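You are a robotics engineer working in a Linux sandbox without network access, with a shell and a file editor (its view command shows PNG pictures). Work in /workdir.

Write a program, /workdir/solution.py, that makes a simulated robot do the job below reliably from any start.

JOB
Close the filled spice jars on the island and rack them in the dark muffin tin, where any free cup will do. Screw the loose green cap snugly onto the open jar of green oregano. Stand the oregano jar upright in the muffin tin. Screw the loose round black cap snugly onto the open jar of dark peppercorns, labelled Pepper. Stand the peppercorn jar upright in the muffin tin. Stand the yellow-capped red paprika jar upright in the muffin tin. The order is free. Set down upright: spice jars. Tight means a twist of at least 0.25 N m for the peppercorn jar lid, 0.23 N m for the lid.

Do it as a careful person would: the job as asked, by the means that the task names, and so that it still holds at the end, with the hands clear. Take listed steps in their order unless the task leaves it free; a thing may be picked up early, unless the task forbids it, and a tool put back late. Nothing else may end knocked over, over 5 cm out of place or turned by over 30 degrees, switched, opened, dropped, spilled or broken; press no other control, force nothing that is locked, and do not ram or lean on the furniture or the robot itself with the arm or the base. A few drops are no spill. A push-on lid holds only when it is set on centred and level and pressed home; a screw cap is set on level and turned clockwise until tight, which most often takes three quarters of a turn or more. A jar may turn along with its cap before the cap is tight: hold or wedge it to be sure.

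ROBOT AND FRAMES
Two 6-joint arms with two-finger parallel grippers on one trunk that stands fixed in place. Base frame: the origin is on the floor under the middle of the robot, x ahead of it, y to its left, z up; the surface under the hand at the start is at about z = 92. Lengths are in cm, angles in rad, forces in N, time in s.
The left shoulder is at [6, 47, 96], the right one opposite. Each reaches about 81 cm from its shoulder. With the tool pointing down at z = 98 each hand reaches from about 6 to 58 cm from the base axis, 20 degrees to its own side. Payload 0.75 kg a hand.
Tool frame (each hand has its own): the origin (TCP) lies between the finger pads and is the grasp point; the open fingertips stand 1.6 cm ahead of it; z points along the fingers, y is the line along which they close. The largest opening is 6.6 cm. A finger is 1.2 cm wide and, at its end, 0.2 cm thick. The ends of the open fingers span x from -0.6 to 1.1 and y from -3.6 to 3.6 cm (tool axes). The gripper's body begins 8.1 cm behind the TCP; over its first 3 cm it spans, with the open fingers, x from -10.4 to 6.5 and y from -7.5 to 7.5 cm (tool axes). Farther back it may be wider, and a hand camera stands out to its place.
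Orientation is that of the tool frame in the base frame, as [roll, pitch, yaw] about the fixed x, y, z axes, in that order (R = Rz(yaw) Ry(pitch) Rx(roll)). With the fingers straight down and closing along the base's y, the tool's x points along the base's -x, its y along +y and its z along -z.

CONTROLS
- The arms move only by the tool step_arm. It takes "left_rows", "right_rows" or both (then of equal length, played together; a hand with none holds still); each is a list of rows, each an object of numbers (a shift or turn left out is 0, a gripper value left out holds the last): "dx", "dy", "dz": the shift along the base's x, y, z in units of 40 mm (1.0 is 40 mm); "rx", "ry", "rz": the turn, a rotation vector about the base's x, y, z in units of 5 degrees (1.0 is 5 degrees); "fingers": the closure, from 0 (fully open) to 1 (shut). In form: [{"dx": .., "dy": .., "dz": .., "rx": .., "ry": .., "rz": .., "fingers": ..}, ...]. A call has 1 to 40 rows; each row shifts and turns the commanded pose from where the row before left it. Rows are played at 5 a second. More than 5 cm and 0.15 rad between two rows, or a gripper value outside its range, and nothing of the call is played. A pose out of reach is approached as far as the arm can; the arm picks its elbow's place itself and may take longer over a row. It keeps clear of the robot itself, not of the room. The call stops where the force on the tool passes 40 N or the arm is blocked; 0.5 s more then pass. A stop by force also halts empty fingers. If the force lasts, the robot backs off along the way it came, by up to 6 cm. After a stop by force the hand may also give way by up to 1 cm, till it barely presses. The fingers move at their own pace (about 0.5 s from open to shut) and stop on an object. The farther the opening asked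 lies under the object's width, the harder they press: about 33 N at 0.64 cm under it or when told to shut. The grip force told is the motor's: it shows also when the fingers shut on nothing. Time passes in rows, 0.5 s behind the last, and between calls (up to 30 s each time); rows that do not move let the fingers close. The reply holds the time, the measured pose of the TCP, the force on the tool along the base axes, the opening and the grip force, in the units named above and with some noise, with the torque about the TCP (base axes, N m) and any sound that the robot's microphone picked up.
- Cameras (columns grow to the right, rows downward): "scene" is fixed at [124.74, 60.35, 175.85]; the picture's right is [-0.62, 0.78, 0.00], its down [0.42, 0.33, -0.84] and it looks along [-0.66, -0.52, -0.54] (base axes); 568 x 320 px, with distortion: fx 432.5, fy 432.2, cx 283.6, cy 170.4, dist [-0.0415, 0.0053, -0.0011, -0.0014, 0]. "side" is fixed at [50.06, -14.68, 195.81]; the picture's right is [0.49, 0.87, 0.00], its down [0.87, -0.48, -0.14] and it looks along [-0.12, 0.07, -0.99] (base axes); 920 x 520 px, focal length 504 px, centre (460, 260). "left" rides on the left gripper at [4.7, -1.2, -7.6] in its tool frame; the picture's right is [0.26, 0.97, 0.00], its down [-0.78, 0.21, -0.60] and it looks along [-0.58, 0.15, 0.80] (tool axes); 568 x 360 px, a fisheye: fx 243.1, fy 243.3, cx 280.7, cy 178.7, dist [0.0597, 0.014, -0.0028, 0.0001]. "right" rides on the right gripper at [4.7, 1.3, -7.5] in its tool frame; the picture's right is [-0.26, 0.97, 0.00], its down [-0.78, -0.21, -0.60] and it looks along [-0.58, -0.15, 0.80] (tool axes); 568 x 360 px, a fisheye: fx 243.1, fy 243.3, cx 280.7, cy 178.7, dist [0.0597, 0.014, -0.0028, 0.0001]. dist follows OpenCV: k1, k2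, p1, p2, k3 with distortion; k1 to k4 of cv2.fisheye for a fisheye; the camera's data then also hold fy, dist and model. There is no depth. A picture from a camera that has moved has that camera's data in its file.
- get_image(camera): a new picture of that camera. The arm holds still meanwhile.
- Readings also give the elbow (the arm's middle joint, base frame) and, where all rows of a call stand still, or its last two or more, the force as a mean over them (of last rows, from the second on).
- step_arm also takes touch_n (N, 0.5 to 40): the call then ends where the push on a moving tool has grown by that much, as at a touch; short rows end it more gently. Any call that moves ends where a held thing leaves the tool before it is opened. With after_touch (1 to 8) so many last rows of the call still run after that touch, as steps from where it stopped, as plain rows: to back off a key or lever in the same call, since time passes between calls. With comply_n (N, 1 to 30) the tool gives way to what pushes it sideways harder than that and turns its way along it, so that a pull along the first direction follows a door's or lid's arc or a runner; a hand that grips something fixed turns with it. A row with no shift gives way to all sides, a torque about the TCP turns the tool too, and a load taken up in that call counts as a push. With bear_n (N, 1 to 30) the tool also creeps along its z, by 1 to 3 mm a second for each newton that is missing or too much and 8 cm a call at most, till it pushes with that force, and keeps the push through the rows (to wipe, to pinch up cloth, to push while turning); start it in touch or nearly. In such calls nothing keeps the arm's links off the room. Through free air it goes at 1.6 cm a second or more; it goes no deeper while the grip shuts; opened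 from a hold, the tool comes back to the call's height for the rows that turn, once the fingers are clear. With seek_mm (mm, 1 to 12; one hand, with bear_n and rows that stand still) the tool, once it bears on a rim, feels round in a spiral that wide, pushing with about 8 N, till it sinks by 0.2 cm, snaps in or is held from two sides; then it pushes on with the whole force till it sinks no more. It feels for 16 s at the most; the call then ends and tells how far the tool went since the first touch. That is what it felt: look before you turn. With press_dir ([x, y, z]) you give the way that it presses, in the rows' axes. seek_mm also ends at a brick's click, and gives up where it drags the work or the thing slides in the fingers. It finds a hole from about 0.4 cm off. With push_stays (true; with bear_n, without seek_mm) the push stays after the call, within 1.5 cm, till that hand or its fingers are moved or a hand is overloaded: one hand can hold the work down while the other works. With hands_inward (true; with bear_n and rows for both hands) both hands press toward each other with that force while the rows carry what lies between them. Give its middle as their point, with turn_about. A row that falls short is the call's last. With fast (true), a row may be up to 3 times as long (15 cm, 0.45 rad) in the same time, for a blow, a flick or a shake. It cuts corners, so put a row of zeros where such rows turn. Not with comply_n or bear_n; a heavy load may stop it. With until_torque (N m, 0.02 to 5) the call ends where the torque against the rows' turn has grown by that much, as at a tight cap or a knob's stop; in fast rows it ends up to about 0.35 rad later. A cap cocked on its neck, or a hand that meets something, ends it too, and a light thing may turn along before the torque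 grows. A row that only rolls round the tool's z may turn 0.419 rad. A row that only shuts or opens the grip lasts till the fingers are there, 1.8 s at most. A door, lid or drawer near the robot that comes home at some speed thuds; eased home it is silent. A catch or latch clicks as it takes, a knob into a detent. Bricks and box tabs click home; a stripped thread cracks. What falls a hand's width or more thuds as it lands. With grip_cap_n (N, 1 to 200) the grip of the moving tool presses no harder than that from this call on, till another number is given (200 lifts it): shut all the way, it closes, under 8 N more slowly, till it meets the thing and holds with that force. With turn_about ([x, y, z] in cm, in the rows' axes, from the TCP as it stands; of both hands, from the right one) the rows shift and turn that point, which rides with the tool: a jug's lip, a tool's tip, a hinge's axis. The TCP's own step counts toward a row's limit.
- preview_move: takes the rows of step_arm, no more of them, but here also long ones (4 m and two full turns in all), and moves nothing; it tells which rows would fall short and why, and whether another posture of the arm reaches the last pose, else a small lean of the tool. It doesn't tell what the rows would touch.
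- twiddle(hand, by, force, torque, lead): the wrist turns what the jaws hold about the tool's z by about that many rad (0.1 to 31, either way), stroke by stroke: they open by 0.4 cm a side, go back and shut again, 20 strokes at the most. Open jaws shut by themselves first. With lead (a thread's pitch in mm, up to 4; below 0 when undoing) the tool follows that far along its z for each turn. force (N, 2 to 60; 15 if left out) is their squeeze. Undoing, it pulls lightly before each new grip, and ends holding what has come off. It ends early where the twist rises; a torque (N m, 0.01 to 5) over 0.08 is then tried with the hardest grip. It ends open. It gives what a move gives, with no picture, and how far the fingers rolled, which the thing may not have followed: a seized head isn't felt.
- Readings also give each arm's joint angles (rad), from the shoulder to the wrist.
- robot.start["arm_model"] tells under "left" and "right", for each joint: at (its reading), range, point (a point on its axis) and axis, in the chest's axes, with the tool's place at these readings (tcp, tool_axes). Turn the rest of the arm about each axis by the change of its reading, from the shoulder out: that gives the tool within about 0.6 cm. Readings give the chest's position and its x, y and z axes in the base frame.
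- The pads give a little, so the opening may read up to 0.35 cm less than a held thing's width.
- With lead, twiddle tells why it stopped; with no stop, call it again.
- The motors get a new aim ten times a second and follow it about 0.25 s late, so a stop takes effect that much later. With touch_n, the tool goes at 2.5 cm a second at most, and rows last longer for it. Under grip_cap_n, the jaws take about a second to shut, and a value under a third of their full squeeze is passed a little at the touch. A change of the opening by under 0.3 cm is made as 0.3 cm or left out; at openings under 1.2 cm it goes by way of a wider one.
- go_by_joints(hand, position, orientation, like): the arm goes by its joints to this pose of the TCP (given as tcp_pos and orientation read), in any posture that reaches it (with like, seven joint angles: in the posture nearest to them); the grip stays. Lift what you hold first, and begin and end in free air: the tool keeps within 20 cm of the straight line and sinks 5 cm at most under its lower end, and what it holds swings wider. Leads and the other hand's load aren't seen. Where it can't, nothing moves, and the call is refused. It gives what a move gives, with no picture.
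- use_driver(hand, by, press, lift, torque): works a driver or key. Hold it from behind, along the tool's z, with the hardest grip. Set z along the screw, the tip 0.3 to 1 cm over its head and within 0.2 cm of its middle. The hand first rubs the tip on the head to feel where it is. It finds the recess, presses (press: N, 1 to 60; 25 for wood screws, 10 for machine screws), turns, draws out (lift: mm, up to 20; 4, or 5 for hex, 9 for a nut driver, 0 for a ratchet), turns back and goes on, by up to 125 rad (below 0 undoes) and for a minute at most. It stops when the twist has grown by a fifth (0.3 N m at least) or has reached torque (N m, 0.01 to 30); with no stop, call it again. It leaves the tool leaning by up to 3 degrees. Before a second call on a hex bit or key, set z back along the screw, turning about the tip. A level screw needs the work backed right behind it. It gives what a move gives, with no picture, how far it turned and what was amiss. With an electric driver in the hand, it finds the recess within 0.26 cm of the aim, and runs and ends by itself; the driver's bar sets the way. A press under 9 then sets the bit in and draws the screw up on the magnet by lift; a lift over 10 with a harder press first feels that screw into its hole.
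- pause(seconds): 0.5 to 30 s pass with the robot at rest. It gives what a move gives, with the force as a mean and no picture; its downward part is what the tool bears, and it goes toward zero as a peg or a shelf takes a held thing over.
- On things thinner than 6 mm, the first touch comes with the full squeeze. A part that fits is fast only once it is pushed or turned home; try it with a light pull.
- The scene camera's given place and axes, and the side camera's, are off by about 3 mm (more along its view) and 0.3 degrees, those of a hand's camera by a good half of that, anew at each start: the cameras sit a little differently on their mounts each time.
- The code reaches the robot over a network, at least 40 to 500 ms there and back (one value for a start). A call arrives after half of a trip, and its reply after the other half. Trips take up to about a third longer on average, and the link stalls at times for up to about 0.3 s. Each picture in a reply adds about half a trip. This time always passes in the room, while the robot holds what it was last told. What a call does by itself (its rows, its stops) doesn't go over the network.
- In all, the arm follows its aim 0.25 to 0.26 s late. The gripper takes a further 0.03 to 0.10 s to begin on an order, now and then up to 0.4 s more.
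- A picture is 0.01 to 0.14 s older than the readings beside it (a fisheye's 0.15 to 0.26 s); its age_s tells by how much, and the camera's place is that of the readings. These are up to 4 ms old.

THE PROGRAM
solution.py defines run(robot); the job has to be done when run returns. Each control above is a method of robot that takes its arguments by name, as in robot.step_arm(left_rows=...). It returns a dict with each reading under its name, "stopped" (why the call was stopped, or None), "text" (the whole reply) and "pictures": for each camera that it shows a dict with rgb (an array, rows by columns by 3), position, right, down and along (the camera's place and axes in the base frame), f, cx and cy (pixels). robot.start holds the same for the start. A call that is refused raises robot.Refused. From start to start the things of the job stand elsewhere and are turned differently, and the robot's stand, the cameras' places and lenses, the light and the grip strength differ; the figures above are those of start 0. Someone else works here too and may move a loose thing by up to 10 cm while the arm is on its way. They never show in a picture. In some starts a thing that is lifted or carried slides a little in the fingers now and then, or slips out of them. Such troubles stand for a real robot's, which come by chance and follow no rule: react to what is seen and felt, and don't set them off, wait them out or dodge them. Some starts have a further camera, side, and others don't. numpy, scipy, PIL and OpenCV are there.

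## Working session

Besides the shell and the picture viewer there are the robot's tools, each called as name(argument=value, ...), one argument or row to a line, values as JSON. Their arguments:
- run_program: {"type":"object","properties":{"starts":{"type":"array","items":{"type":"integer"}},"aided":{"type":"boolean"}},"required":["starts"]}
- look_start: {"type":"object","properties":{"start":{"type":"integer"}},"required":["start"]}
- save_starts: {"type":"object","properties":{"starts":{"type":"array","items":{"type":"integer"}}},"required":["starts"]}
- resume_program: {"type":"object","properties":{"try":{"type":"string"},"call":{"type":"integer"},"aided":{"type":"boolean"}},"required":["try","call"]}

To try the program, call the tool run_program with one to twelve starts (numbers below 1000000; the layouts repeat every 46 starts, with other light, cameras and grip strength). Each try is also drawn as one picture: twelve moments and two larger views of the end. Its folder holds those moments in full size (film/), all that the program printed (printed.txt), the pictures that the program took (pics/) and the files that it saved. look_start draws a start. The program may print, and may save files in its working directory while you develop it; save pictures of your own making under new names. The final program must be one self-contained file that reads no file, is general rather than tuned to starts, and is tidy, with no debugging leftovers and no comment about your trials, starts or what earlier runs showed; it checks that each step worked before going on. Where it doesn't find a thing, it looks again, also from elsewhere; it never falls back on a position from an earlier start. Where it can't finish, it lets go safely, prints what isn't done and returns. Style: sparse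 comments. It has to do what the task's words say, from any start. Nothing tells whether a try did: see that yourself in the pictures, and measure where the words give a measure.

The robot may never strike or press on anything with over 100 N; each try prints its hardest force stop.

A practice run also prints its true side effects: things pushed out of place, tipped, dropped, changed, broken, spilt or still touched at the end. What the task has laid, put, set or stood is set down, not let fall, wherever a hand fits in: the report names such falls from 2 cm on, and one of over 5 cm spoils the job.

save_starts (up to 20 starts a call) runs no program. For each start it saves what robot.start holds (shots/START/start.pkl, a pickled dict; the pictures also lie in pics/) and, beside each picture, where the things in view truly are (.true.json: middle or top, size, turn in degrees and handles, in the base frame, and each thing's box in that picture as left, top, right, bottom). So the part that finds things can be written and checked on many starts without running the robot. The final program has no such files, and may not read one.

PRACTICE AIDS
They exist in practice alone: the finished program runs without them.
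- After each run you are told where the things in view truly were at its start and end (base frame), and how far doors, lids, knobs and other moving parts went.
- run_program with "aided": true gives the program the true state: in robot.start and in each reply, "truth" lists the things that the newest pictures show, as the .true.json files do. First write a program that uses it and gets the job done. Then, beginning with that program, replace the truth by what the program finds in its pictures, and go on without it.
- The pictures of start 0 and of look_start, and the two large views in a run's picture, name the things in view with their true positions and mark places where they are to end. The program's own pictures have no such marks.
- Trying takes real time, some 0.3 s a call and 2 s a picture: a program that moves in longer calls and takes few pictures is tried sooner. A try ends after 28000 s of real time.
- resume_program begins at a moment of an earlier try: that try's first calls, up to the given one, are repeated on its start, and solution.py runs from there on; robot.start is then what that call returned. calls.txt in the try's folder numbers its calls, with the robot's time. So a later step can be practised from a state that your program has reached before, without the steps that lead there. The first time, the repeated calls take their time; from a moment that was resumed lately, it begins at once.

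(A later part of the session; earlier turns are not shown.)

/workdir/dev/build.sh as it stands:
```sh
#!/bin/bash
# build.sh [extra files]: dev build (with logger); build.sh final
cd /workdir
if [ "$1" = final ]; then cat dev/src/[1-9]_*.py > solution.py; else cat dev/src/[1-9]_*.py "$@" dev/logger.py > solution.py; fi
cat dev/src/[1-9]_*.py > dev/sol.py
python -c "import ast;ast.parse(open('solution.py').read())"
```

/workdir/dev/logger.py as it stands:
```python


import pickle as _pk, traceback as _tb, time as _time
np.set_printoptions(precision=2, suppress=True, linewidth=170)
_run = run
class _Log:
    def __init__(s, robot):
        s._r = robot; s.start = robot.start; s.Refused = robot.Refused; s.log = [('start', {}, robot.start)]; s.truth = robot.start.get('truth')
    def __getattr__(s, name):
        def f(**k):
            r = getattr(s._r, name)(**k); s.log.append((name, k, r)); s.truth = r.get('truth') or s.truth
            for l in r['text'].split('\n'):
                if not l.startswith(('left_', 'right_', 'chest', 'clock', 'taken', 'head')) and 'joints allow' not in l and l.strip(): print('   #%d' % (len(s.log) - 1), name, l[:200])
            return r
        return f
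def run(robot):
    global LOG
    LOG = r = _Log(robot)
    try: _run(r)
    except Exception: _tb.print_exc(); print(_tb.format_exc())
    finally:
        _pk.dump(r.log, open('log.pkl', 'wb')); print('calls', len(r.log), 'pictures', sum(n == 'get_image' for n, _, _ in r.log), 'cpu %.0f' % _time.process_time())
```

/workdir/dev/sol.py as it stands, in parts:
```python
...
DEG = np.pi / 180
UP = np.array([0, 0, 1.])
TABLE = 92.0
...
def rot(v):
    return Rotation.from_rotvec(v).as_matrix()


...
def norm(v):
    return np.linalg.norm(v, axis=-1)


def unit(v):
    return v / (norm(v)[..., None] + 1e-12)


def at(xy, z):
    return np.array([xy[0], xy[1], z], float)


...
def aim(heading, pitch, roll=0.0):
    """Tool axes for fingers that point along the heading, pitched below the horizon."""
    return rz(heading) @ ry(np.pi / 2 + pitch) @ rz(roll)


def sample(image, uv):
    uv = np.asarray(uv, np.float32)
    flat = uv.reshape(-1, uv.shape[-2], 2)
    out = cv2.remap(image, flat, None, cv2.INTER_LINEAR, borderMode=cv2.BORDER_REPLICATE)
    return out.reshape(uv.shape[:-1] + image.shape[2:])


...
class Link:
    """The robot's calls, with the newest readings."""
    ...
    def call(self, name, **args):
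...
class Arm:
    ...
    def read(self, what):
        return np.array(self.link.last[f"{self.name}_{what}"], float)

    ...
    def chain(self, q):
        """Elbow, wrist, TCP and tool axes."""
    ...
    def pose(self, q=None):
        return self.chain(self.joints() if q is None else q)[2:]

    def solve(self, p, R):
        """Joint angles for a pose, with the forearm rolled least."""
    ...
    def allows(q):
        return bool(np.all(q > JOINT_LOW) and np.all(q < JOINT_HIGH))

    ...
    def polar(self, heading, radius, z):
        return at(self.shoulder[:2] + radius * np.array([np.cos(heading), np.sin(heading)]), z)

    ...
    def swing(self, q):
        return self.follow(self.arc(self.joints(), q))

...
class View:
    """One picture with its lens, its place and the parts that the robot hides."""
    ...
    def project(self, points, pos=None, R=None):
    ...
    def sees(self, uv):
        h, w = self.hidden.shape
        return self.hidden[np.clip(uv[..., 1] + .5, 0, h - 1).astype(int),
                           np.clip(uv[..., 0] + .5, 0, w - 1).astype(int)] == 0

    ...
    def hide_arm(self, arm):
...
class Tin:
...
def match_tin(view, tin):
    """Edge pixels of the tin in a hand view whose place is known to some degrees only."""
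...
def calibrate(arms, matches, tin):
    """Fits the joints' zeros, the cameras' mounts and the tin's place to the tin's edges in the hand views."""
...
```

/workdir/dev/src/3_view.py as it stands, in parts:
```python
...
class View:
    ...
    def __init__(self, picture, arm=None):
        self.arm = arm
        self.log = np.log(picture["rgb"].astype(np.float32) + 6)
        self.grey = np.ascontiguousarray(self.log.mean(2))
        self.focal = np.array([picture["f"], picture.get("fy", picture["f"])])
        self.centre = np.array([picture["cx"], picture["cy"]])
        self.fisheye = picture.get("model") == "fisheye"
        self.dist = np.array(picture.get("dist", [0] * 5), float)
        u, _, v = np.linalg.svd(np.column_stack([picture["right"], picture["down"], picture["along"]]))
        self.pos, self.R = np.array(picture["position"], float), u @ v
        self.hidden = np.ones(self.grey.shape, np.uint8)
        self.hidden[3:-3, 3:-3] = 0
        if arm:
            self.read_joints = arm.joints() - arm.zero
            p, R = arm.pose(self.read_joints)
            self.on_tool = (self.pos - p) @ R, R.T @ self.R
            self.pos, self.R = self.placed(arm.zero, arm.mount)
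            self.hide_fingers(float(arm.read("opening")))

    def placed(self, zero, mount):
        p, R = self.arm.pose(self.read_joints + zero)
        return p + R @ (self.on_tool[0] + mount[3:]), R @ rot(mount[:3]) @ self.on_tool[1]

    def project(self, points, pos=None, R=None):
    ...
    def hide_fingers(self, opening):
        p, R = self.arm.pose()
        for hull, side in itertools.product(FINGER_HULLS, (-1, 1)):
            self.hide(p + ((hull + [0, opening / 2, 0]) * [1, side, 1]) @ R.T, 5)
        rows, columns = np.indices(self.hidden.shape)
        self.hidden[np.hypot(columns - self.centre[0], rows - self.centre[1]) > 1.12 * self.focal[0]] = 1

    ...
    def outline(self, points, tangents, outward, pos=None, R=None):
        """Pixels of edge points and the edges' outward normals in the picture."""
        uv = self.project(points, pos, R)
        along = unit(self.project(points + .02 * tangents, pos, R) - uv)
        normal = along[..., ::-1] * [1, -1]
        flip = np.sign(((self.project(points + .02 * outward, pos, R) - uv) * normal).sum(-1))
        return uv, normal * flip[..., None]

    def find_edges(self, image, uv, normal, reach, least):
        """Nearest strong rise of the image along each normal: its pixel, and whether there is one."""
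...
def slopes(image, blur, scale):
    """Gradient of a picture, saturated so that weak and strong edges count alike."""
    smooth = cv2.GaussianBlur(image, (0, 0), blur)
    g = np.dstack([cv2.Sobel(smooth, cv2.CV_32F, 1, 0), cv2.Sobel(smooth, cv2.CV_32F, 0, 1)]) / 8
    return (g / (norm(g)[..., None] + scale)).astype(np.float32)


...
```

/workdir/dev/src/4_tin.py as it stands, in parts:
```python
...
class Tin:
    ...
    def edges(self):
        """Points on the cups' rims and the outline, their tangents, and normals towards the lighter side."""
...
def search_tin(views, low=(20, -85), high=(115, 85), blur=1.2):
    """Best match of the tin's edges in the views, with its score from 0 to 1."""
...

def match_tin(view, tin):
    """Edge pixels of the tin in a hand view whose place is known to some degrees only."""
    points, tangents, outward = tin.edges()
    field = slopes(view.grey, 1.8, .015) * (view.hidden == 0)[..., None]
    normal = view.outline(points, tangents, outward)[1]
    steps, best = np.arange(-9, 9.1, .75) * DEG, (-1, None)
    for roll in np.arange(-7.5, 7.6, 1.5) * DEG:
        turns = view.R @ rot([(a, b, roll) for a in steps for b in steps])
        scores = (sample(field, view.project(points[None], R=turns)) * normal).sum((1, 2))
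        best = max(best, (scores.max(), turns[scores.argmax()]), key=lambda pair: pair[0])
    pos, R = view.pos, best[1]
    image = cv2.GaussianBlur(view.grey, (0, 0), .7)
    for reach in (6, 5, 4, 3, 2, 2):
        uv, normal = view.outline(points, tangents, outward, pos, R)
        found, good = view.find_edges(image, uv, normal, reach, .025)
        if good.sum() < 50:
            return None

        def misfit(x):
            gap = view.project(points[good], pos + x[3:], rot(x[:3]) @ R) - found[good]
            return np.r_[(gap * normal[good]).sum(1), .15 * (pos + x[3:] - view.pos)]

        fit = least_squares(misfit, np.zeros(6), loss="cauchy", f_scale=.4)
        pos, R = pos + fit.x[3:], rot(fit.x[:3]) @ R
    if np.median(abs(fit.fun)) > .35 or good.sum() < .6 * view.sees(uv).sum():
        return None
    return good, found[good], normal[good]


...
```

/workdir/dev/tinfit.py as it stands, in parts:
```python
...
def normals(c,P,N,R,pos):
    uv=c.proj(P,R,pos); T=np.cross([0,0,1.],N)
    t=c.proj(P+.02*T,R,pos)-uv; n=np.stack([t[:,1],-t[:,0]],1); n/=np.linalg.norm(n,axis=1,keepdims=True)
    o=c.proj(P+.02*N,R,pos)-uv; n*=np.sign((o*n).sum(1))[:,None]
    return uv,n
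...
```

View /tmp/m1.png

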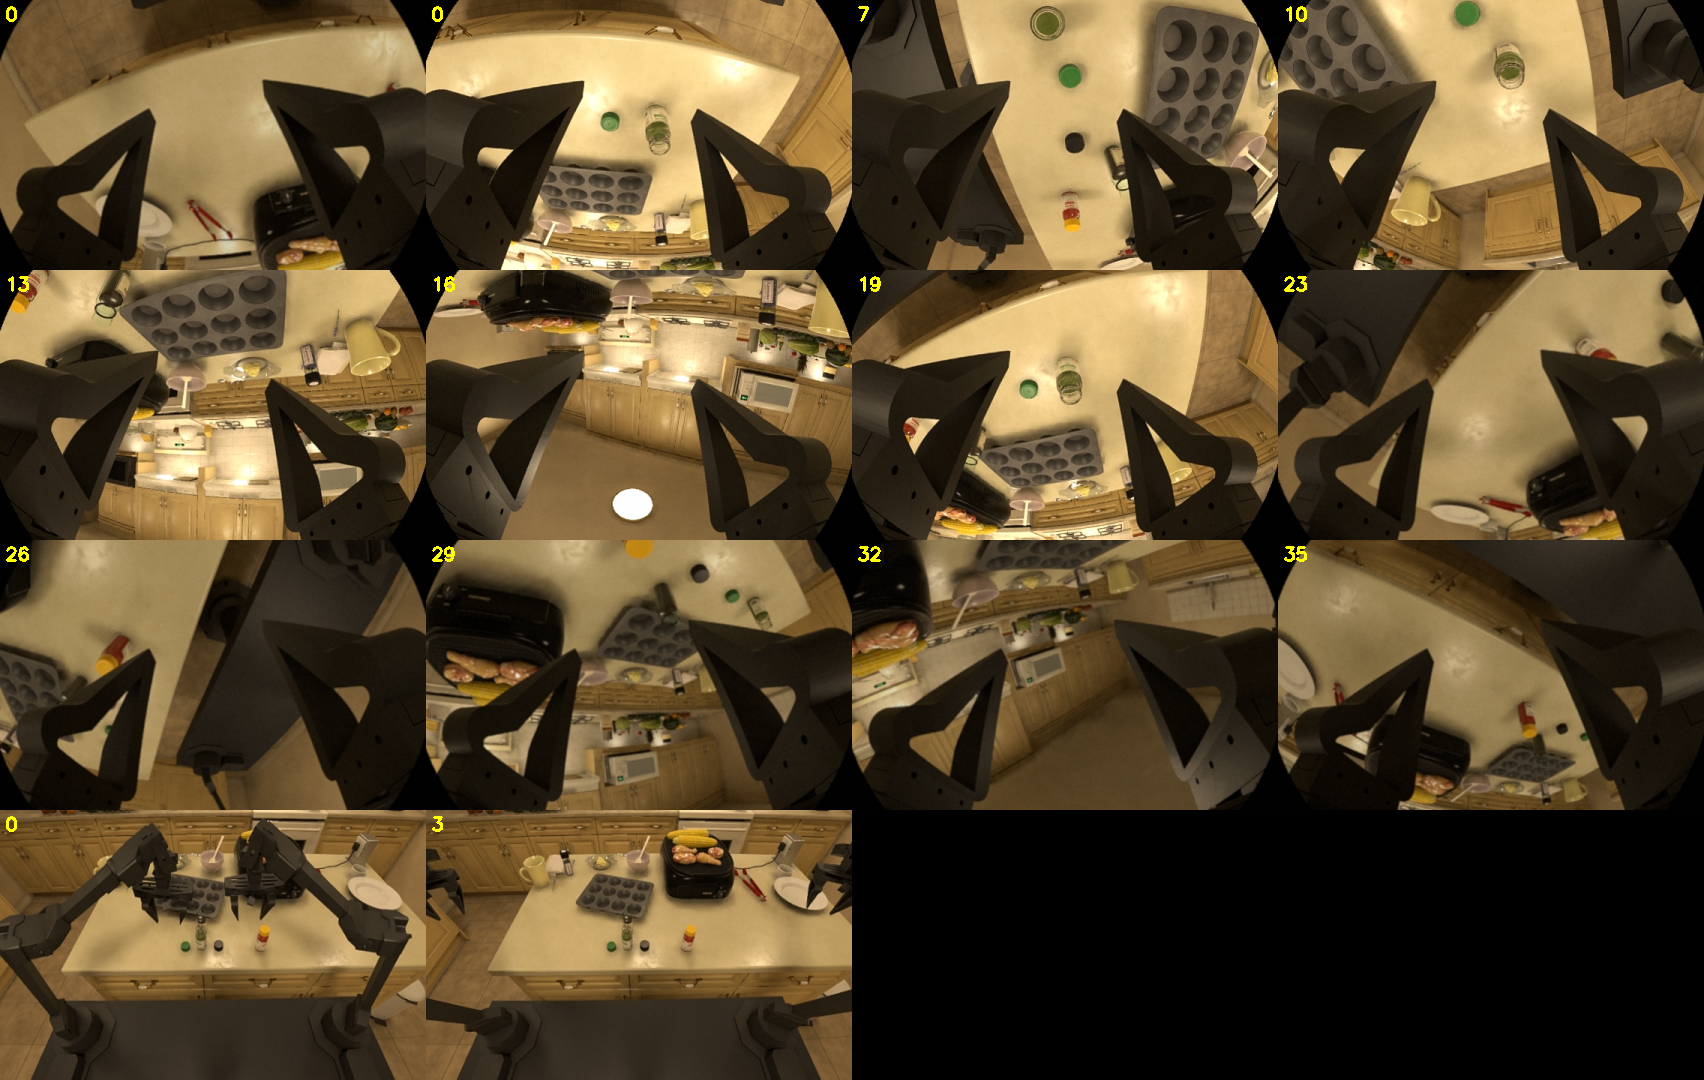

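```bash
cd /workdir; cat > dev/replay.py <<'E'
import sys; sys.path.insert(0,'/workdir/dev')
from sol import *; import pickle, glob
np.set_printoptions(precision=2,suppress=True,linewidth=170)
def load(run): return pickle.load(open(glob.glob(f'/workdir/runs/{run}*/log.pkl')[0] if not run[-1].isdigit() else f'/workdir/runs/{run}/log.pkl','rb'))
def truth_of(tr):
    o={}; jars=sorted([t for t in tr if t['name']=='spice jar'],key=lambda t:t['centre'][1])
    for t in tr:
        n=t['name']
        if n=='muffin tin': o['tin']=t
        elif n=='peppercorn jar': o['pep']=t
        elif n=='peppercorn jar lid': o['blk']=t
        elif n=='lid': o['grn' if t['centre'][2]<96 else 'yel']=t
    if len(jars)==2: o['pap'],o['ore']=jars
    return o
def views_of(L,cal=None,upto=None):
    class R_: start=L[0][2]
    link=Link(R_); arms={n:Arm(link,n) for n in ('left','right')}; out={}
    for n,a in arms.items():
        if cal: a.zero,a.mount=cal[n]
    for i,(n,k,r) in enumerate(L[:upto]):
        if 'left_tcp_pos' in r: link.last=r
        if i==0: continue
        for c,p in r['pictures'].items():
            v=View(p,arms.get(c)); v.rgb=p['rgb']; v.name=c; v.state=link.last
            for a in arms.values():
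                if a is not v.arm: v.hide_arm(a)
            out[i]=v
    return arms,out
E
cat > /tmp/t3.py <<'E'
from replay import *
ims=[]
def crop(v,xy,h):
    d=unit(np.r_[xy,0]-np.r_[v.pos[:2],0]); s=np.cross(UP,d); c=at(xy,92+h/2); n=unit(c-v.pos); up=np.cross(n,s); up*=np.sign(up[2])
    a,b=np.meshgrid(np.linspace(4,-4,280),np.linspace(7.5,-7.5,525)); P=c+a[...,None]*s+b[...,None]*up
    im=cv2.remap(v.rgb,v.project(P).astype(np.float32),None,cv2.INTER_CUBIC); return im[:,:,::-1].copy()
for run in ('011_start0','011_start3','011_start22','011_start39','011_start21'):
    L=load(run); T=truth_of(L[0][2]['truth']); arms,V=views_of(L); t=T['tin']; tin=Tin(*t['centre'][:2],t['yaw']*DEG)
    M=[(v,match_tin(v,tin)) for v in V.values() if v.arm]; calibrate(list(arms.values()),[m for m in M if m[1]],tin)
    arms,V=views_of(L,{n:(a.zero,a.mount) for n,a in arms.items()})
    for k,h in (('ore',10),('pep',12.3),('pap',10.3)):
        xy=T[k]['centre'][:2]; c=[(norm(v.pos-at(xy,97)),i) for i,v in V.items() if v.arm and v.sees(v.project(np.array([at(xy,92),at(xy,97),at(xy,93+h)]))).all()]
        for d,i in sorted(c)[:2 if k=='pep' else 1]: im=crop(V[i],xy,h); cv2.putText(im,'%.0f'%d,(3,15),0,.5,(0,0,255)); ims.append(im)
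ims=ims[:14]
cv2.imwrite('/tmp/m1.png',np.vstack([np.hstack(ims[:7]),np.hstack(ims[7:])]))
E
PYTHONPATH=dev python /tmp/t3.py
```

```text
Traceback (most recent call last):
  File "/tmp/t3.py", line 1, in <module>
    from replay import *
  File "/workdir/dev/replay.py", line 2, in <module>
    from sol import *; import pickle, glob
    ^^^^^^^^^^^^^^^^^
  File "/workdir/dev/sol.py", line 5, in <module>
    import cv2
ModuleNotFoundError: No module named 'cv2'
```

View /tmp/m1.png

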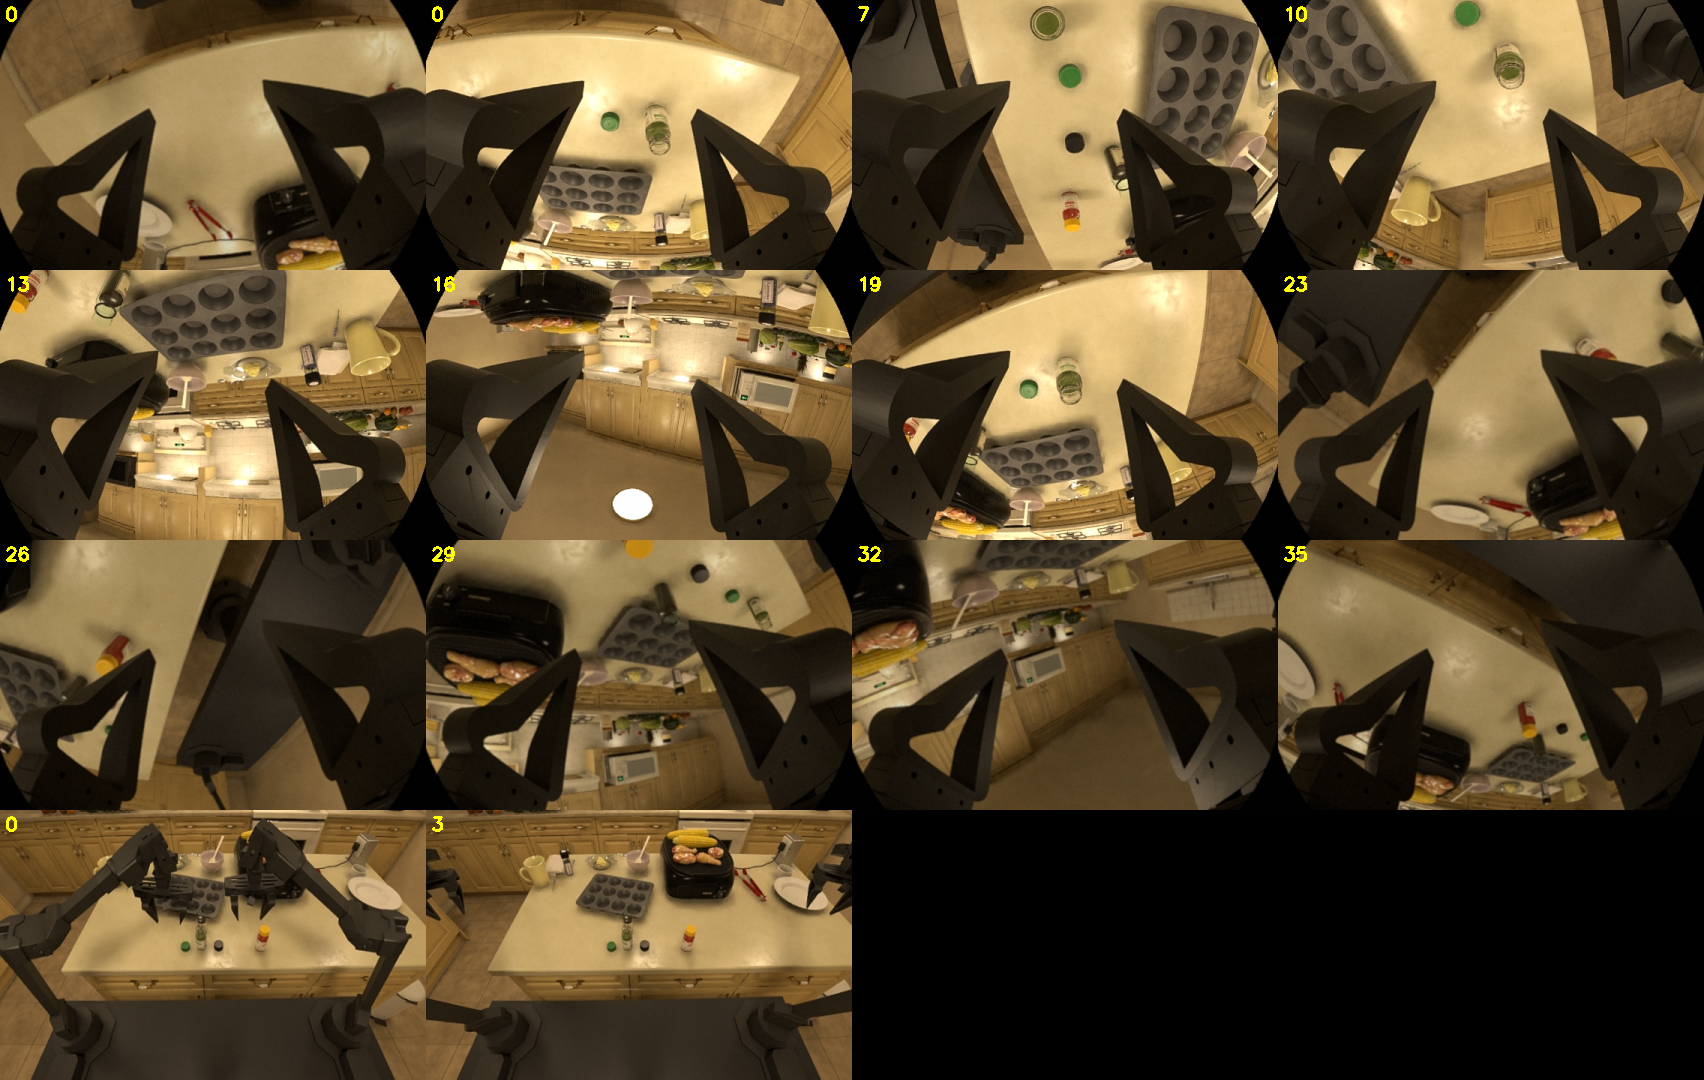

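```bash
cd /workdir; cp /tmp/t3.py dev/t_crop.py; rm /tmp/m1.png; python dev/t_crop.py
```

```text
(no output)
```

View /tmp/m1.png

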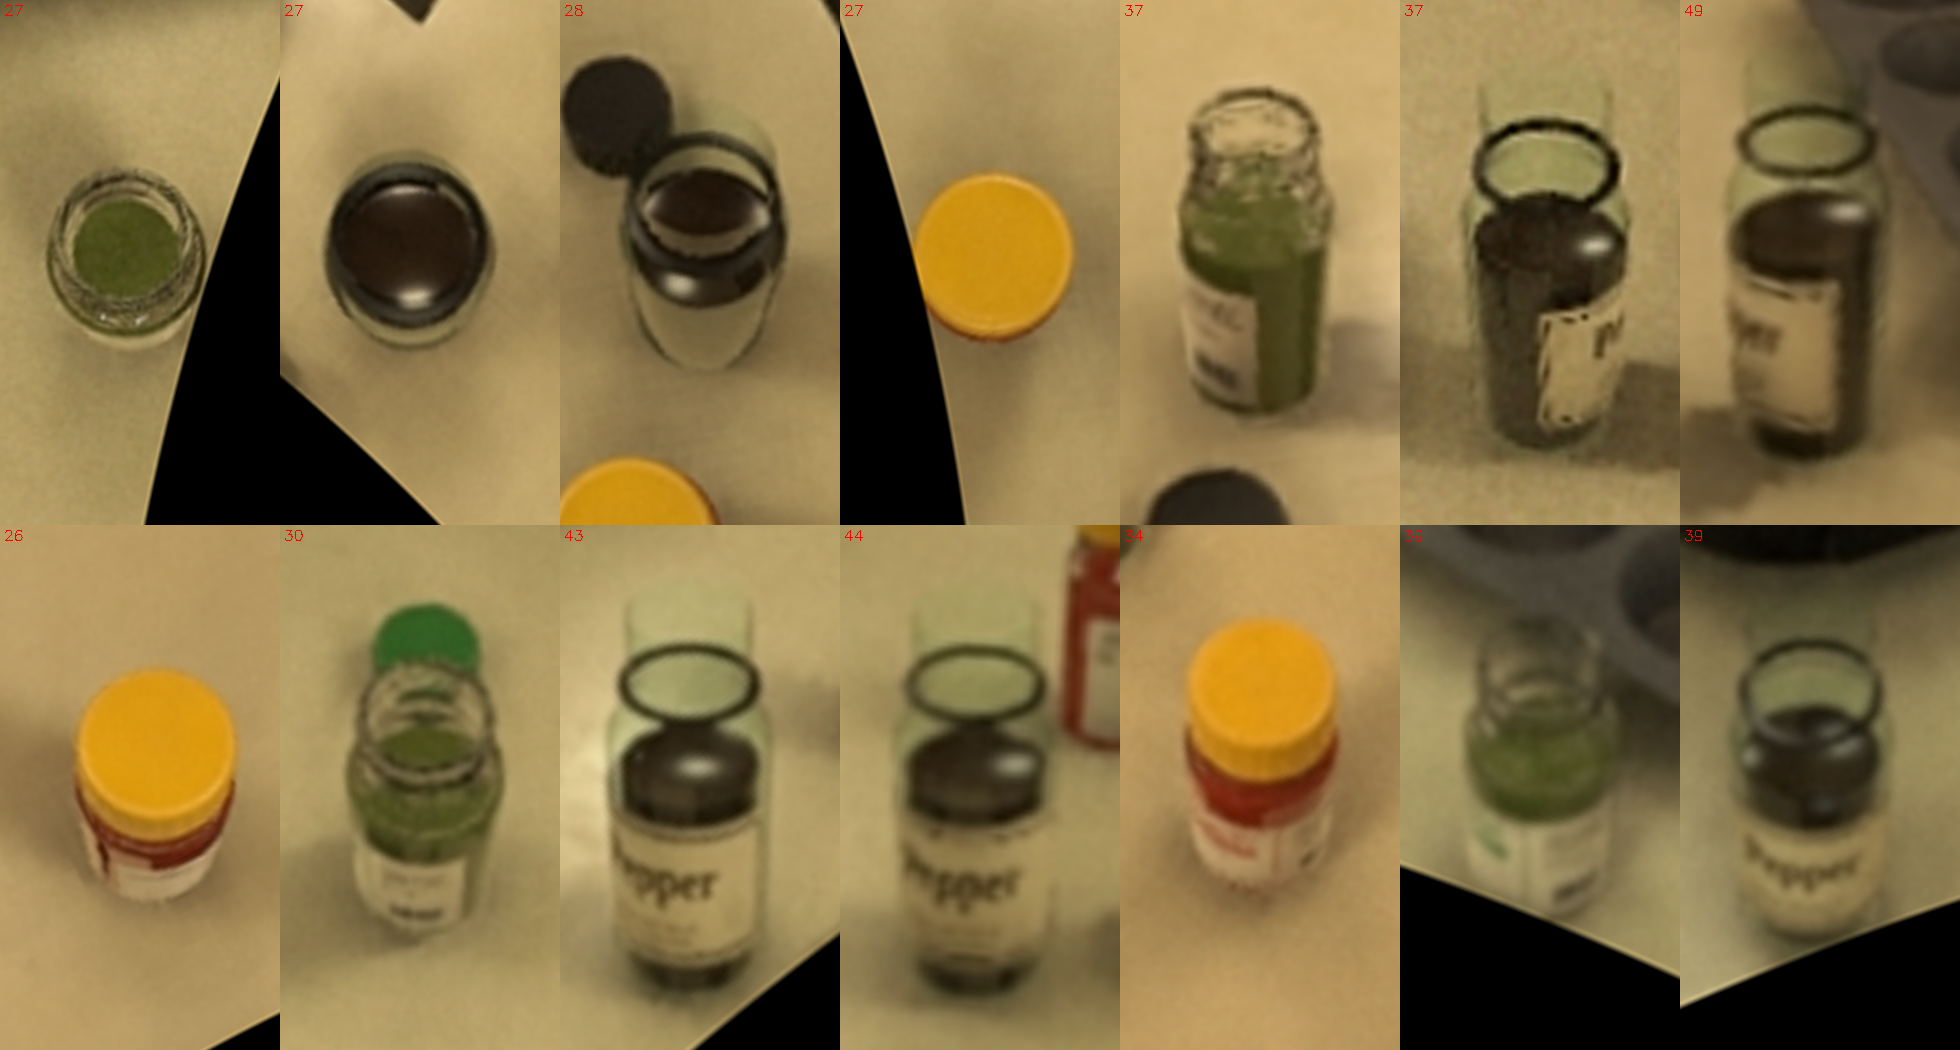

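```bash
cd /workdir; python - <<'E'
import re
p='dev/src/3_view.py'; s=open(p).read()
s=s.replace("""            self.pos, self.R = self.placed(arm.zero, arm.mount)
            self.hide_fingers(float(arm.read("opening")))

    def placed(self, zero, mount):
        p, R = self.arm.pose(self.read_joints + zero)
        return p + R @ (self.on_tool[0] + mount[3:]), R @ rot(mount[:3]) @ self.on_tool[1]
""","""            self.recalibrate()
            self.hide_fingers(float(arm.read("opening")))

    def placed(self, q, mount):
        p, R = self.arm.pose(q)
        return p + R @ (self.on_tool[0] + mount[3:]), R @ rot(mount[:3]) @ self.on_tool[1]

    def recalibrate(self):
        self.pos, self.R = self.placed(self.read_joints + self.arm.zero, self.arm.mount)
""")
open(p,'w').write(s)
p='dev/src/4_tin.py'; s=open(p).read()
a=s.index('def match_tin'); 
s=s[:a]+'''def turn_to_tin(view, tin):
    """Camera axes that bring the tin's edges onto the picture's, for a hand that is not yet calibrated."""
    points, tangents, outward = (part[::2] for part in tin.edges())
    field = slopes(view.grey, 2, .015) * (view.hidden == 0)[..., None]
    normal = view.outline(points, tangents, outward)[1]
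    steps, best = np.arange(-12, 12.1, .8) * DEG, (-np.inf, None)
    for roll in np.arange(-12, 12.1, 2) * DEG:
        turns = view.R @ rot([(a, b, roll) for a in steps for b in steps])
        scores = (sample(field, view.project(points[None], R=turns)) * normal).sum((1, 2))
        best = max(best, (scores.max(), turns[scores.argmax()]), key=lambda pair: pair[0])
    return best[1]


def match_tin(view, tin, R):
    """The tin's edge pixels in a hand view: which of its points, where, and their normals."""
    points, tangents, outward = tin.edges()
    pos, image = view.pos, cv2.GaussianBlur(view.grey, (0, 0), .7)
    for reach in (7, 5, 4, 3, 2, 2):
        uv, normal = view.outline(points, tangents, outward, pos, R)
        found, good = view.find_edges(image, uv, normal, reach, .025)
        if good.sum() < 50:
            return None

        def misfit(x):
            gap = view.project(points[good], pos + x[3:], rot(x[:3]) @ R) - found[good]
            return np.r_[(gap * normal[good]).sum(1), .15 * (pos + x[3:] - view.pos)]

        fit = least_squares(misfit, np.zeros(6), loss="cauchy", f_scale=.4)
        pos, R = pos + fit.x[3:], rot(fit.x[:3]) @ R
    if np.median(abs(fit.fun)) > .4 or good.sum() < .6 * view.sees(uv).sum():
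        return None
    return good, found[good], normal[good]


def calibrate(arms, matches, tin):
    """Fits the joints' zeros, the cameras' mounts and the tin's place to the tin's edges in the hand views."""
    spread = np.r_[np.array([1, .6, .6, 3, 3, 4, .2, .2, .2]) * DEG, .13, .13, .2]

    def unpack(x):
        return Tin(tin.x + x[0], tin.y + x[1], tin.yaw + x[2] * DEG), dict(zip(arms, x[3:].reshape(-1, 12) * spread))

    def gaps(x):
        moved, errors = unpack(x)
        points, out = moved.edges()[0], []
        for view, (good, found, normal) in matches:
            zero, mount = np.split(errors[view.arm], 2)
            gap = view.project(points[good], *view.placed(view.read_joints + zero, mount)) - found
            out.append((gap * normal).sum(1))
        return out

    def cost(x, scale):
        gap = np.concatenate(gaps(x)) / scale
        return np.r_[scale * np.sign(gap) * np.sqrt(np.log1p(gap * gap)), 1.5 * x]

    x = np.zeros(3 + 12 * len(arms))
    for scale in (8, 1.5, .4):
        x = least_squares(cost, x, args=(scale,), ftol=1e-4).x
    tin, errors = unpack(x)
    for arm in arms:
        arm.zero, arm.mount = np.split(errors[arm], 2)
    return tin, [float(np.median(abs(gap))) for gap in gaps(x)]


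'''
open(p,'w').write(s)
E
cat > dev/src/6_world.py <<'E'
# ---------------------------------------------------------------- free space

OPEN = 6.6


def box(xs, ys, zs):
    return np.array(list(itertools.product(xs, ys, zs)), float)


FINGER = np.vstack([box((-.15 - .25 * d, .9 + .28 * d), (0, .2 + .46 * d), (1.6 - d,)) for d in np.arange(0, 6.6, 1.3)]
                   + [box((-2.5, 2.7), (3.3,), (-7,))])
BODY = np.vstack([box((-2, 2), np.linspace(-7.6, 7.6, 7), (-7.8, -10.5)), box((4.3, 6.3), (-2.3, 2.3), (-7.6, -9.8)),
                  *[box((x,), (-2.1, 2.1), (z,)) for x, z in ((-10.2, -9.7), (-11.3, -12), (-6.3, -11.4), (-7.5, -14.2))]])


def arm_points(arm, q, opening):
    """Points that cover the hand, the forearm and the load, each with a level and an upright radius."""
    elbow, wrist, p, R = arm.chain(q)
    finger = FINGER + [0, opening / 2, 0]
    hand = p + np.vstack([finger, finger * [1, -1, 1], BODY]) @ R.T
    tube = np.vstack([np.linspace(p - 11.5 * R[:, 2], wrist, 4), np.linspace(wrist, elbow, 9)[1:]])
    parts = [np.c_[hand, np.zeros((len(hand), 2))], np.c_[tube, np.full((len(tube), 2), 3.3)]]
    if arm.load:
        axis = p + np.linspace(arm.load.foot, arm.load.foot + arm.load.axis * arm.load.thing.height, 3) @ R.T
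        parts.append(np.c_[axis, np.tile([arm.load.thing.radius, 0], (3, 1))])
    return np.vstack(parts)


E
cat > dev/x_survey.py <<'E'
class Job:
    def __init__(self, robot):
        self.link = Link(robot)
        self.arms = [Arm(self.link, name) for name in ("left", "right")]
        self.cameras = [name for name in robot.start["pictures"] if name not in ("left", "right")]
        self.lens = {arm: View(robot.start["pictures"][arm.name], arm) for arm in self.arms}

    def go(self, arm, heading, radius, z, pitch, roll=0):
        arm.swing(arm.solve(arm.polar(heading, radius, z), aim(heading, pitch * DEG, roll * DEG)))

    def park(self, arm):
        self.go(arm, arm.side * 25 * DEG, 25, 116, 90)

    def look(self, arm):
        self.link.call("pause", seconds=.5)
        view = View(self.link.call("get_image", camera=arm.name)["pictures"][arm.name], arm)
        return view

    def overview(self):
        views = [View(self.link.call("get_image", camera=name)["pictures"][name]) for name in self.cameras]
        for view, arm in itertools.product(views, self.arms):
            view.hide_arm(arm)
        return views

    def viewpoint(self, arm, points, pitch, roll):
        """Joint angles, well above the counter, from which the hand's camera sees these points best."""
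        lens, best = self.lens[arm], (0, None)
        room = cv2.distanceTransform(1 - lens.hidden, cv2.DIST_L2, 3)
        for turn, radius, z in itertools.product(np.arange(-30, 31, 10) * DEG, range(26, 70, 6), (113, 117, 122, 128)):
            heading = arm.heading(points.mean(0)) + turn
            q = arm.solve(arm.polar(heading, radius, z), aim(heading, pitch, roll))
            if arm.allows(q) and q[2] > .8 and arm_points(arm, q, OPEN)[:, 2].min() > TABLE + 18:
                pos, R = lens.placed(q, arm.mount)
                size = np.sqrt(pos[2] - points[:, 2]) / norm(points - pos) ** 1.5
                score = np.minimum(sample(room, lens.project(points, pos, R)), 25) @ size
                best = max(best, (score, q), key=lambda pair: pair[0])
        return best[1]

    def survey(self):
        for arm in self.arms:
            self.park(arm)
        fixed = self.overview()
        tin, score = search_tin(fixed)
        print(tin, score)
        views, matches = [], []
        for arm in self.arms:
            for pitch, roll in ((60, 0), (35, 0), (65, 80), (90, 0), (65, -80)):
                q = self.viewpoint(arm, tin.edges()[0], pitch * DEG, roll * DEG)
                arm.swing(q)
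                view = self.look(arm)
                views.append(view)
                match = match_tin(view, tin, turn_to_tin(view, tin))
                print(arm.pose()[0], match and match[0].sum(), end=' ')
                if match:
                    matches.append((view, match))
                    calibrate([arm], [m for m in matches if m[0].arm is arm], tin)
            self.park(arm)
        tin, _ = calibrate(self.arms, matches, tin)
        for view in views:
            view.recalibrate()
        matches = [(view, match_tin(view, tin, view.R)) for view in views]
        print([m and int(m[0].sum()) for v, m in matches])
        tin, error = calibrate(self.arms, [m for m in matches if m[1]], tin)
        print(tin.xy, tin.yaw / DEG, np.array(error))
        for arm in self.arms: print(arm.zero / DEG, arm.mount[:3] / DEG, arm.mount[3:])

def run(robot):
    Job(robot).survey()
E
dev/build.sh dev/x_survey.py
```

```text
(no output)
```

run_program(
  starts=[0,21,39,31,22],
  aided=true,
)

```text
start 0: the program ran to its end; ended at 74 s after 36 calls; force stops 0; side effects: none; picture: runs/012_start0/film.png
truly, at the start (base frame, cm): spice jar middle [40.9, 16.2, 97.0], turned 44.0 degrees; muffin tin middle [63.3, 3.1, 93.6], turned -97.0 degrees; peppercorn jar middle [38.6, -15.5, 98.1], turned 143.0 degrees; spice jar middle [37.6, -23.7, 97.0], turned 14.0 degrees; lid middle [37.6, -23.7, 101.4], turned 14.0 degrees; lid middle [35.0, 5.0, 92.9], turned -90.0 degrees; peppercorn jar lid middle [35.0, -9.0, 93.1], turned -90.0 degrees; left island drawer middle [46.4, 21.0, 77.6], slid to 0.0 (shut 0.0, open 37.0)
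truly, at the end (base frame, cm): spice jar middle [40.9, 16.2, 97.0], turned 44.0 degrees; muffin tin middle [63.3, 3.1, 93.6], turned -97.0 degrees; peppercorn jar middle [38.6, -15.5, 98.1], turned 143.0 degrees; spice jar middle [37.6, -23.7, 97.0], turned 14.0 degrees; grill dial middle [60.7, -51.3, 97.3], turned to 0.0 degrees (shut 0.0, open 230.0); lid middle [37.6, -23.7, 101.4], turned 14.0 degrees
truly, parts that move: left island drawer slides from 0 (shut) to 370 (open) mm: 0 at the start, 0 to 0 on the way, 0 at the end; grill dial turns from 0 (shut) to 230 (open) degrees: 0 at the start, 0 to 0 on the way, 0 at the end; middle island drawer slides from 0 (shut) to 370 (open) mm: 0 at the start, 0 to 0 on the way, 0 at the end
Tin(x=np.float64(63.5), y=np.float64(3.5), yaw=np.float64(1.4311699866353502)) 0.7434032559394836
[ 44.25   5.68 111.94] 333 [ 35.87  14.8  113.83] 356 [ 50.56  24.01 116.52] 347 [ 41.2   20.45 113.19] 304 [ 40.19  10.3  116.58] 292 [ 41.09  -3.03 111.84] 300 [ 37.21  -7.91 113.42] 342 [ 21.91   0.5  116.85] 323 [ 39.05 -18.06 113.19] 312 [ 49.18 -21.06 116.4 ] 286 [334, 356, 348, 304, 292, 300, 342, 323, 313, 286]
[63.25  3.45] 82.86646459641581 [0.23 0.23 0.23 0.23 0.24 0.21 0.24 0.25 0.2  0.22]
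[-0.44  0.12 -0.24  1.77  0.55  0.62] [-0.22 -0.12 -0.  ] [-0.08  0.03 -0.02]
[-0.43 -0.32  0.43  2.   -0.55  0.12] [ 0.1  -0.15 -0.  ] [ 0.01  0.03 -0.35]
calls 37 pictures 12 cpu 8

start 21: the program ran to its end; ended at 64 s after 36 calls; force stops 0; side effects: none; picture: runs/012_start21/film.png
truly, at the start (base frame, cm): spice jar middle [41.1, 60.0, 97.0], turned -17.0 degrees; muffin tin middle [64.5, 42.0, 93.6], turned 176.0 degrees; peppercorn jar middle [39.4, 31.3, 98.1], turned -69.0 degrees; spice jar middle [34.7, 20.9, 97.0], turned -50.0 degrees; lid middle [34.7, 20.9, 101.4], turned -50.0 degrees; peppercorn jar lid middle [35.0, 40.3, 93.1], turned -90.0 degrees; lid middle [35.0, 54.3, 92.9], turned -90.0 degrees; right island drawer middle [46.4, -47.0, 77.6], slid to 0.0 (shut 0.0, open 37.0)
truly, at the end (base frame, cm): spice jar middle [41.1, 60.0, 97.0], turned -17.0 degrees; muffin tin middle [64.5, 42.0, 93.6], turned 176.0 degrees; peppercorn jar middle [39.4, 31.3, 98.1], turned -69.0 degrees; spice jar middle [34.7, 20.9, 97.0], turned -50.0 degrees; lid middle [35.0, 54.3, 92.9], turned -90.0 degrees; peppercorn jar lid middle [35.0, 40.3, 93.1], turned -90.0 degrees; lid middle [34.7, 20.9, 101.4], turned -50.0 degrees
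truly, parts that move: right island drawer slides from 0 (shut) to 370 (open) mm: 0 at the start, 0 to 0 on the way, 0 at the end; left island drawer slides from 0 (shut) to 370 (open) mm: 0 at the start, 0 to 0 on the way, 0 at the end; middle island drawer slides from 0 (shut) to 370 (open) mm: 0 at the start, 0 to 0 on the way, 0 at the end; grill dial turns from 0 (shut) to 230 (open) degrees: 0 at the start, 0 to 0 on the way, 0 at the end
Tin(x=np.float64(64.5), y=np.float64(42.0), yaw=np.float64(3.07177948351002)) 0.7064639329910278
[ 42.75  37.21 112.54] 300 [ 36.71  38.79 113.52] 346 [ 49.87  50.9  112.43] 294 [ 50.09  43.4  112.91] 291 [ 54.48  33.85 112.52] 287 [ 29.27   6.54 113.64] 220 [ 42.45   5.   121.13] 295 [ 35.71  -0.46 114.66] 81    #30 step_arm right hand out of reach, approached as far as the arm can: row 10 (row 10: joint 5 at its end (1 is at the shoulder); short by 2.0 cm and 0.07 rad)
[ 41.18 -26.75 122.45] None [ 22.91   7.25 110.39] 228 [300, 347, 295, 290, 287, 219, 297, 81, None, 229]
[65.22 41.65] 175.60752397636531 [0.29 0.25 0.21 0.26 0.28 0.33 0.2  0.18 0.25]
[ 0.38 -0.34 -0.04 -1.54 -2.09  3.59] [0.08 0.22 0.02] [ 0.27 -0.13 -0.34]
[-0.66 -0.28  0.04  0.64  0.87  0.97] [0.11 0.08 0.02] [ 0.14 -0.01 -0.03]
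calls 37 pictures 12 cpu 8

start 39: the program ran to its end; ended at 71 s after 36 calls; force stops 0; side effects: none; picture: runs/012_start39/film.png
truly, at the start (base frame, cm): spice jar middle [48.6, -19.6, 97.0], turned -117.0 degrees; muffin tin middle [68.3, -15.6, 93.6], turned 86.0 degrees; peppercorn jar middle [50.7, -43.6, 98.1], turned -125.0 degrees; spice jar middle [44.9, -56.9, 97.0], turned -52.0 degrees; lid middle [44.9, -56.9, 101.4], turned -52.0 degrees; peppercorn jar lid middle [35.0, -32.3, 93.1], turned -90.0 degrees; lid middle [35.0, -18.3, 92.9], turned -90.0 degrees; middle island drawer middle [46.4, -53.0, 77.6], slid to 0.0 (shut 0.0, open 37.0); grill dial middle [60.7, -71.3, 97.3], turned to 0.0 degrees (shut 0.0, open 230.0)
truly, at the end (base frame, cm): spice jar middle [48.6, -19.6, 97.0], turned -117.0 degrees; muffin tin middle [68.3, -15.6, 93.6], turned 86.0 degrees; peppercorn jar middle [50.7, -43.6, 98.1], turned -125.0 degrees; spice jar middle [44.9, -56.9, 97.0], turned -52.0 degrees; lid middle [44.9, -56.9, 101.4], turned -52.0 degrees; peppercorn jar lid middle [35.0, -32.3, 93.1], turned -90.0 degrees
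truly, parts that move: middle island drawer slides from 0 (shut) to 370 (open) mm: 0 at the start, 0 to 0 on the way, 0 at the end; grill dial turns from 0 (shut) to 230 (open) degrees: 0 at the start, 0 to 0 on the way, 0 at the end; left island drawer slides from 0 (shut) to 370 (open) mm: 0 at the start, 0 to 0 on the way, 0 at the end
Tin(x=np.float64(68.5), y=np.float64(-15.5), yaw=np.float64(1.5009831567151235)) 0.6931167840957642
[ 42.81  -3.24 104.04] 164 [ 55.24  -0.32 113.75] 202 [ 45.82   7.08 113.15] 214    #14 step_arm left hand out of reach, approached as far as the arm can: row 13 (row 13: joint 5 at its end (1 is at the shoulder); short by 1.0 cm and 0.052 rad)
[ 44.86  32.89 122.26] None [ 42.38   4.49 111.23] None [ 55.33 -12.02 104.74] 245 [ 58.33 -22.27 115.88] 192 [ 54.79 -21.8  110.88] 133 [ 26.96  -6.83 113.11] None [ 59.3  -26.28 111.31] 157 [165, 202, 215, None, 122, 244, 192, 133, 216, 157]
[ 68.46 -15.59] 86.07334087838082 [0.33 0.25 0.31 0.5  0.4  0.62 0.3  0.76 0.45]
[ 0.1  -0.01 -0.25  0.72  0.78  3.04] [ 0.29 -0.06  0.03] [ 0.06 -0.06 -0.13]
[-1.06 -0.31  0.24  3.37  0.14 -1.17] [-0.02  0.17 -0.07] [ 0.06  0.1  -0.19]
calls 37 pictures 12 cpu 7

start 31: the program ran to its end; ended at 78 s after 36 calls; force stops 0; side effects: none; picture: runs/012_start31/film.png
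truly, at the start (base frame, cm): spice jar middle [44.3, 34.9, 97.0], turned -104.0 degrees; muffin tin middle [74.0, 20.0, 93.6], turned -90.0 degrees; peppercorn jar middle [55.5, 7.7, 98.1], turned 122.0 degrees; spice jar middle [44.7, -6.8, 97.0], turned -178.0 degrees; lid middle [47.0, 26.0, 92.9], turned -90.0 degrees; peppercorn jar lid middle [47.0, 12.0, 93.1], turned -90.0 degrees; lid middle [44.7, -6.8, 101.4], turned -178.0 degrees; grill dial middle [65.7, -36.3, 97.3], turned to 0.0 degrees (shut 0.0, open 230.0); left island drawer middle [51.4, 36.0, 77.6], slid to 0.0 (shut 0.0, open 37.0)
truly, at the end (base frame, cm): spice jar middle [44.3, 34.9, 97.0], turned -104.0 degrees; muffin tin middle [74.0, 20.0, 93.6], turned -90.0 degrees; peppercorn jar middle [55.5, 7.7, 98.1], turned 122.0 degrees; spice jar middle [44.7, -6.8, 97.0], turned -178.0 degrees; lid middle [47.0, 26.0, 92.9], turned -90.0 degrees
truly, parts that move: grill dial turns from 0 (shut) to 230 (open) degrees: 0 at the start, 0 to 0 on the way, 0 at the end; left island drawer slides from 0 (shut) to 370 (open) mm: 0 at the start, 0 to 0 on the way, 0 at the end; middle island drawer slides from 0 (shut) to 370 (open) mm: 0 at the start, 0 to 0 on the way, 0 at the end
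Tin(x=np.float64(74.0), y=np.float64(19.5), yaw=np.float64(1.5707963267948966)) 0.7022179365158081
[ 53.64  16.95 111.63] 348 [ 48.44  20.39 113.16] 355 [ 55.02  36.84 117.27] 347 [ 46.8   30.38 112.92] 314 [ 48.52  20.21 116.42] 261 [ 43.52   2.27 104.12] 199 [ 55.37  -0.26 114.67] 204 [ 46.06  -7.38 113.1 ] 106    #30 step_arm right hand out of reach, approached as far as the arm can: row 10 (row 10: joint 5 at its end (1 is at the shoulder); short by 1.4 cm and 0.035 rad)
[ 44.96 -34.6  122.31] None [ 42.9   -4.69 110.89] 226 [348, 354, 348, 315, 261, 197, 204, 103, None, 225]
[74.92 19.27] 89.16260546416015 [0.24 0.2  0.25 0.21 0.29 0.37 0.27 0.33 0.29]
[-2.34  0.2  -0.62  4.31 -3.55  8.14] [0.02 0.04 0.04] [ 0.03 -0.12 -0.06]
[-1.01  0.04  0.05  0.26  1.9  -0.57] [-0.11 -0.17 -0.01] [-0.01  0.08  0.01]
calls 37 pictures 12 cpu 8

start 22: the program ran to its end; ended at 73 s after 36 calls; force stops 0; side effects: none; picture: runs/012_start22/film.png
truly, at the start (base frame, cm): spice jar middle [41.6, 18.9, 97.0], turned 73.0 degrees; muffin tin middle [67.4, 15.3, 93.6], turned -87.0 degrees; peppercorn jar middle [47.4, -1.8, 98.1], turned 172.0 degrees; spice jar middle [43.6, -15.1, 97.0], turned -83.0 degrees; lid middle [40.5, 11.0, 92.9], turned -90.0 degrees; peppercorn jar lid middle [40.5, -3.0, 93.1], turned -90.0 degrees; grill dial middle [60.7, -51.3, 97.3], turned to 0.0 degrees (shut 0.0, open 230.0); lid middle [43.6, -15.1, 101.4], turned -83.0 degrees; left island drawer middle [46.4, 21.0, 77.6], slid to 0.0 (shut 0.0, open 37.0); middle island drawer middle [46.4, -33.0, 77.6], slid to 0.0 (shut 0.0, open 37.0)
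truly, at the end (base frame, cm): spice jar middle [41.6, 18.9, 97.0], turned 73.0 degrees; muffin tin middle [67.4, 15.3, 93.6], turned -87.0 degrees; peppercorn jar middle [47.4, -1.8, 98.1], turned 172.0 degrees; spice jar middle [43.6, -15.1, 97.0], turned -83.0 degrees
truly, parts that move: grill dial turns from 0 (shut) to 230 (open) degrees: 0 at the start, 0 to 0 on the way, 0 at the end; left island drawer slides from 0 (shut) to 370 (open) mm: 0 at the start, 0 to 0 on the way, 0 at the end; middle island drawer slides from 0 (shut) to 370 (open) mm: 0 at the start, 0 to 0 on the way, 0 at the end
Tin(x=np.float64(68.0), y=np.float64(15.0), yaw=np.float64(1.6057029118347832)) 0.7513434290885925
[ 50.59  12.84 112.01] 333 [ 40.87  20.37 113.69] 357 [ 53.9   32.09 112.47] 336 [ 45.19  26.76 113.3 ] 278 [ 45.81  16.57 116.42] 291 [ 42.55   3.69 104.28] 187 [ 55.75   0.39 111.72] 240 [ 45.42  -7.03 114.16] 168    #30 step_arm right hand out of reach, approached as far as the arm can: row 8 (row 8: joint 5 at its end (1 is at the shoulder); short by 2.7 cm and 0.07 rad)
[ 46.78 -27.42 120.29] 251 [ 42.99  -5.18 112.16] 235 [333, 357, 336, 277, 291, 187, 242, 167, 251, 235]
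[67.25 16.18] 93.85715346128335 [0.26 0.24 0.28 0.26 0.25 0.33 0.27 0.27 0.3  0.31]
[-0.92 -0.25  0.27  4.1   0.88 -1.24] [0.14 0.06 0.04] [ 0.05 -0.22 -0.49]
[ 2.18  0.24 -0.2  -3.33 -5.04  2.08] [-0.07 -0.04 -0.02] [-0.08  0.02 -0.02]
calls 37 pictures 12 cpu 8
```

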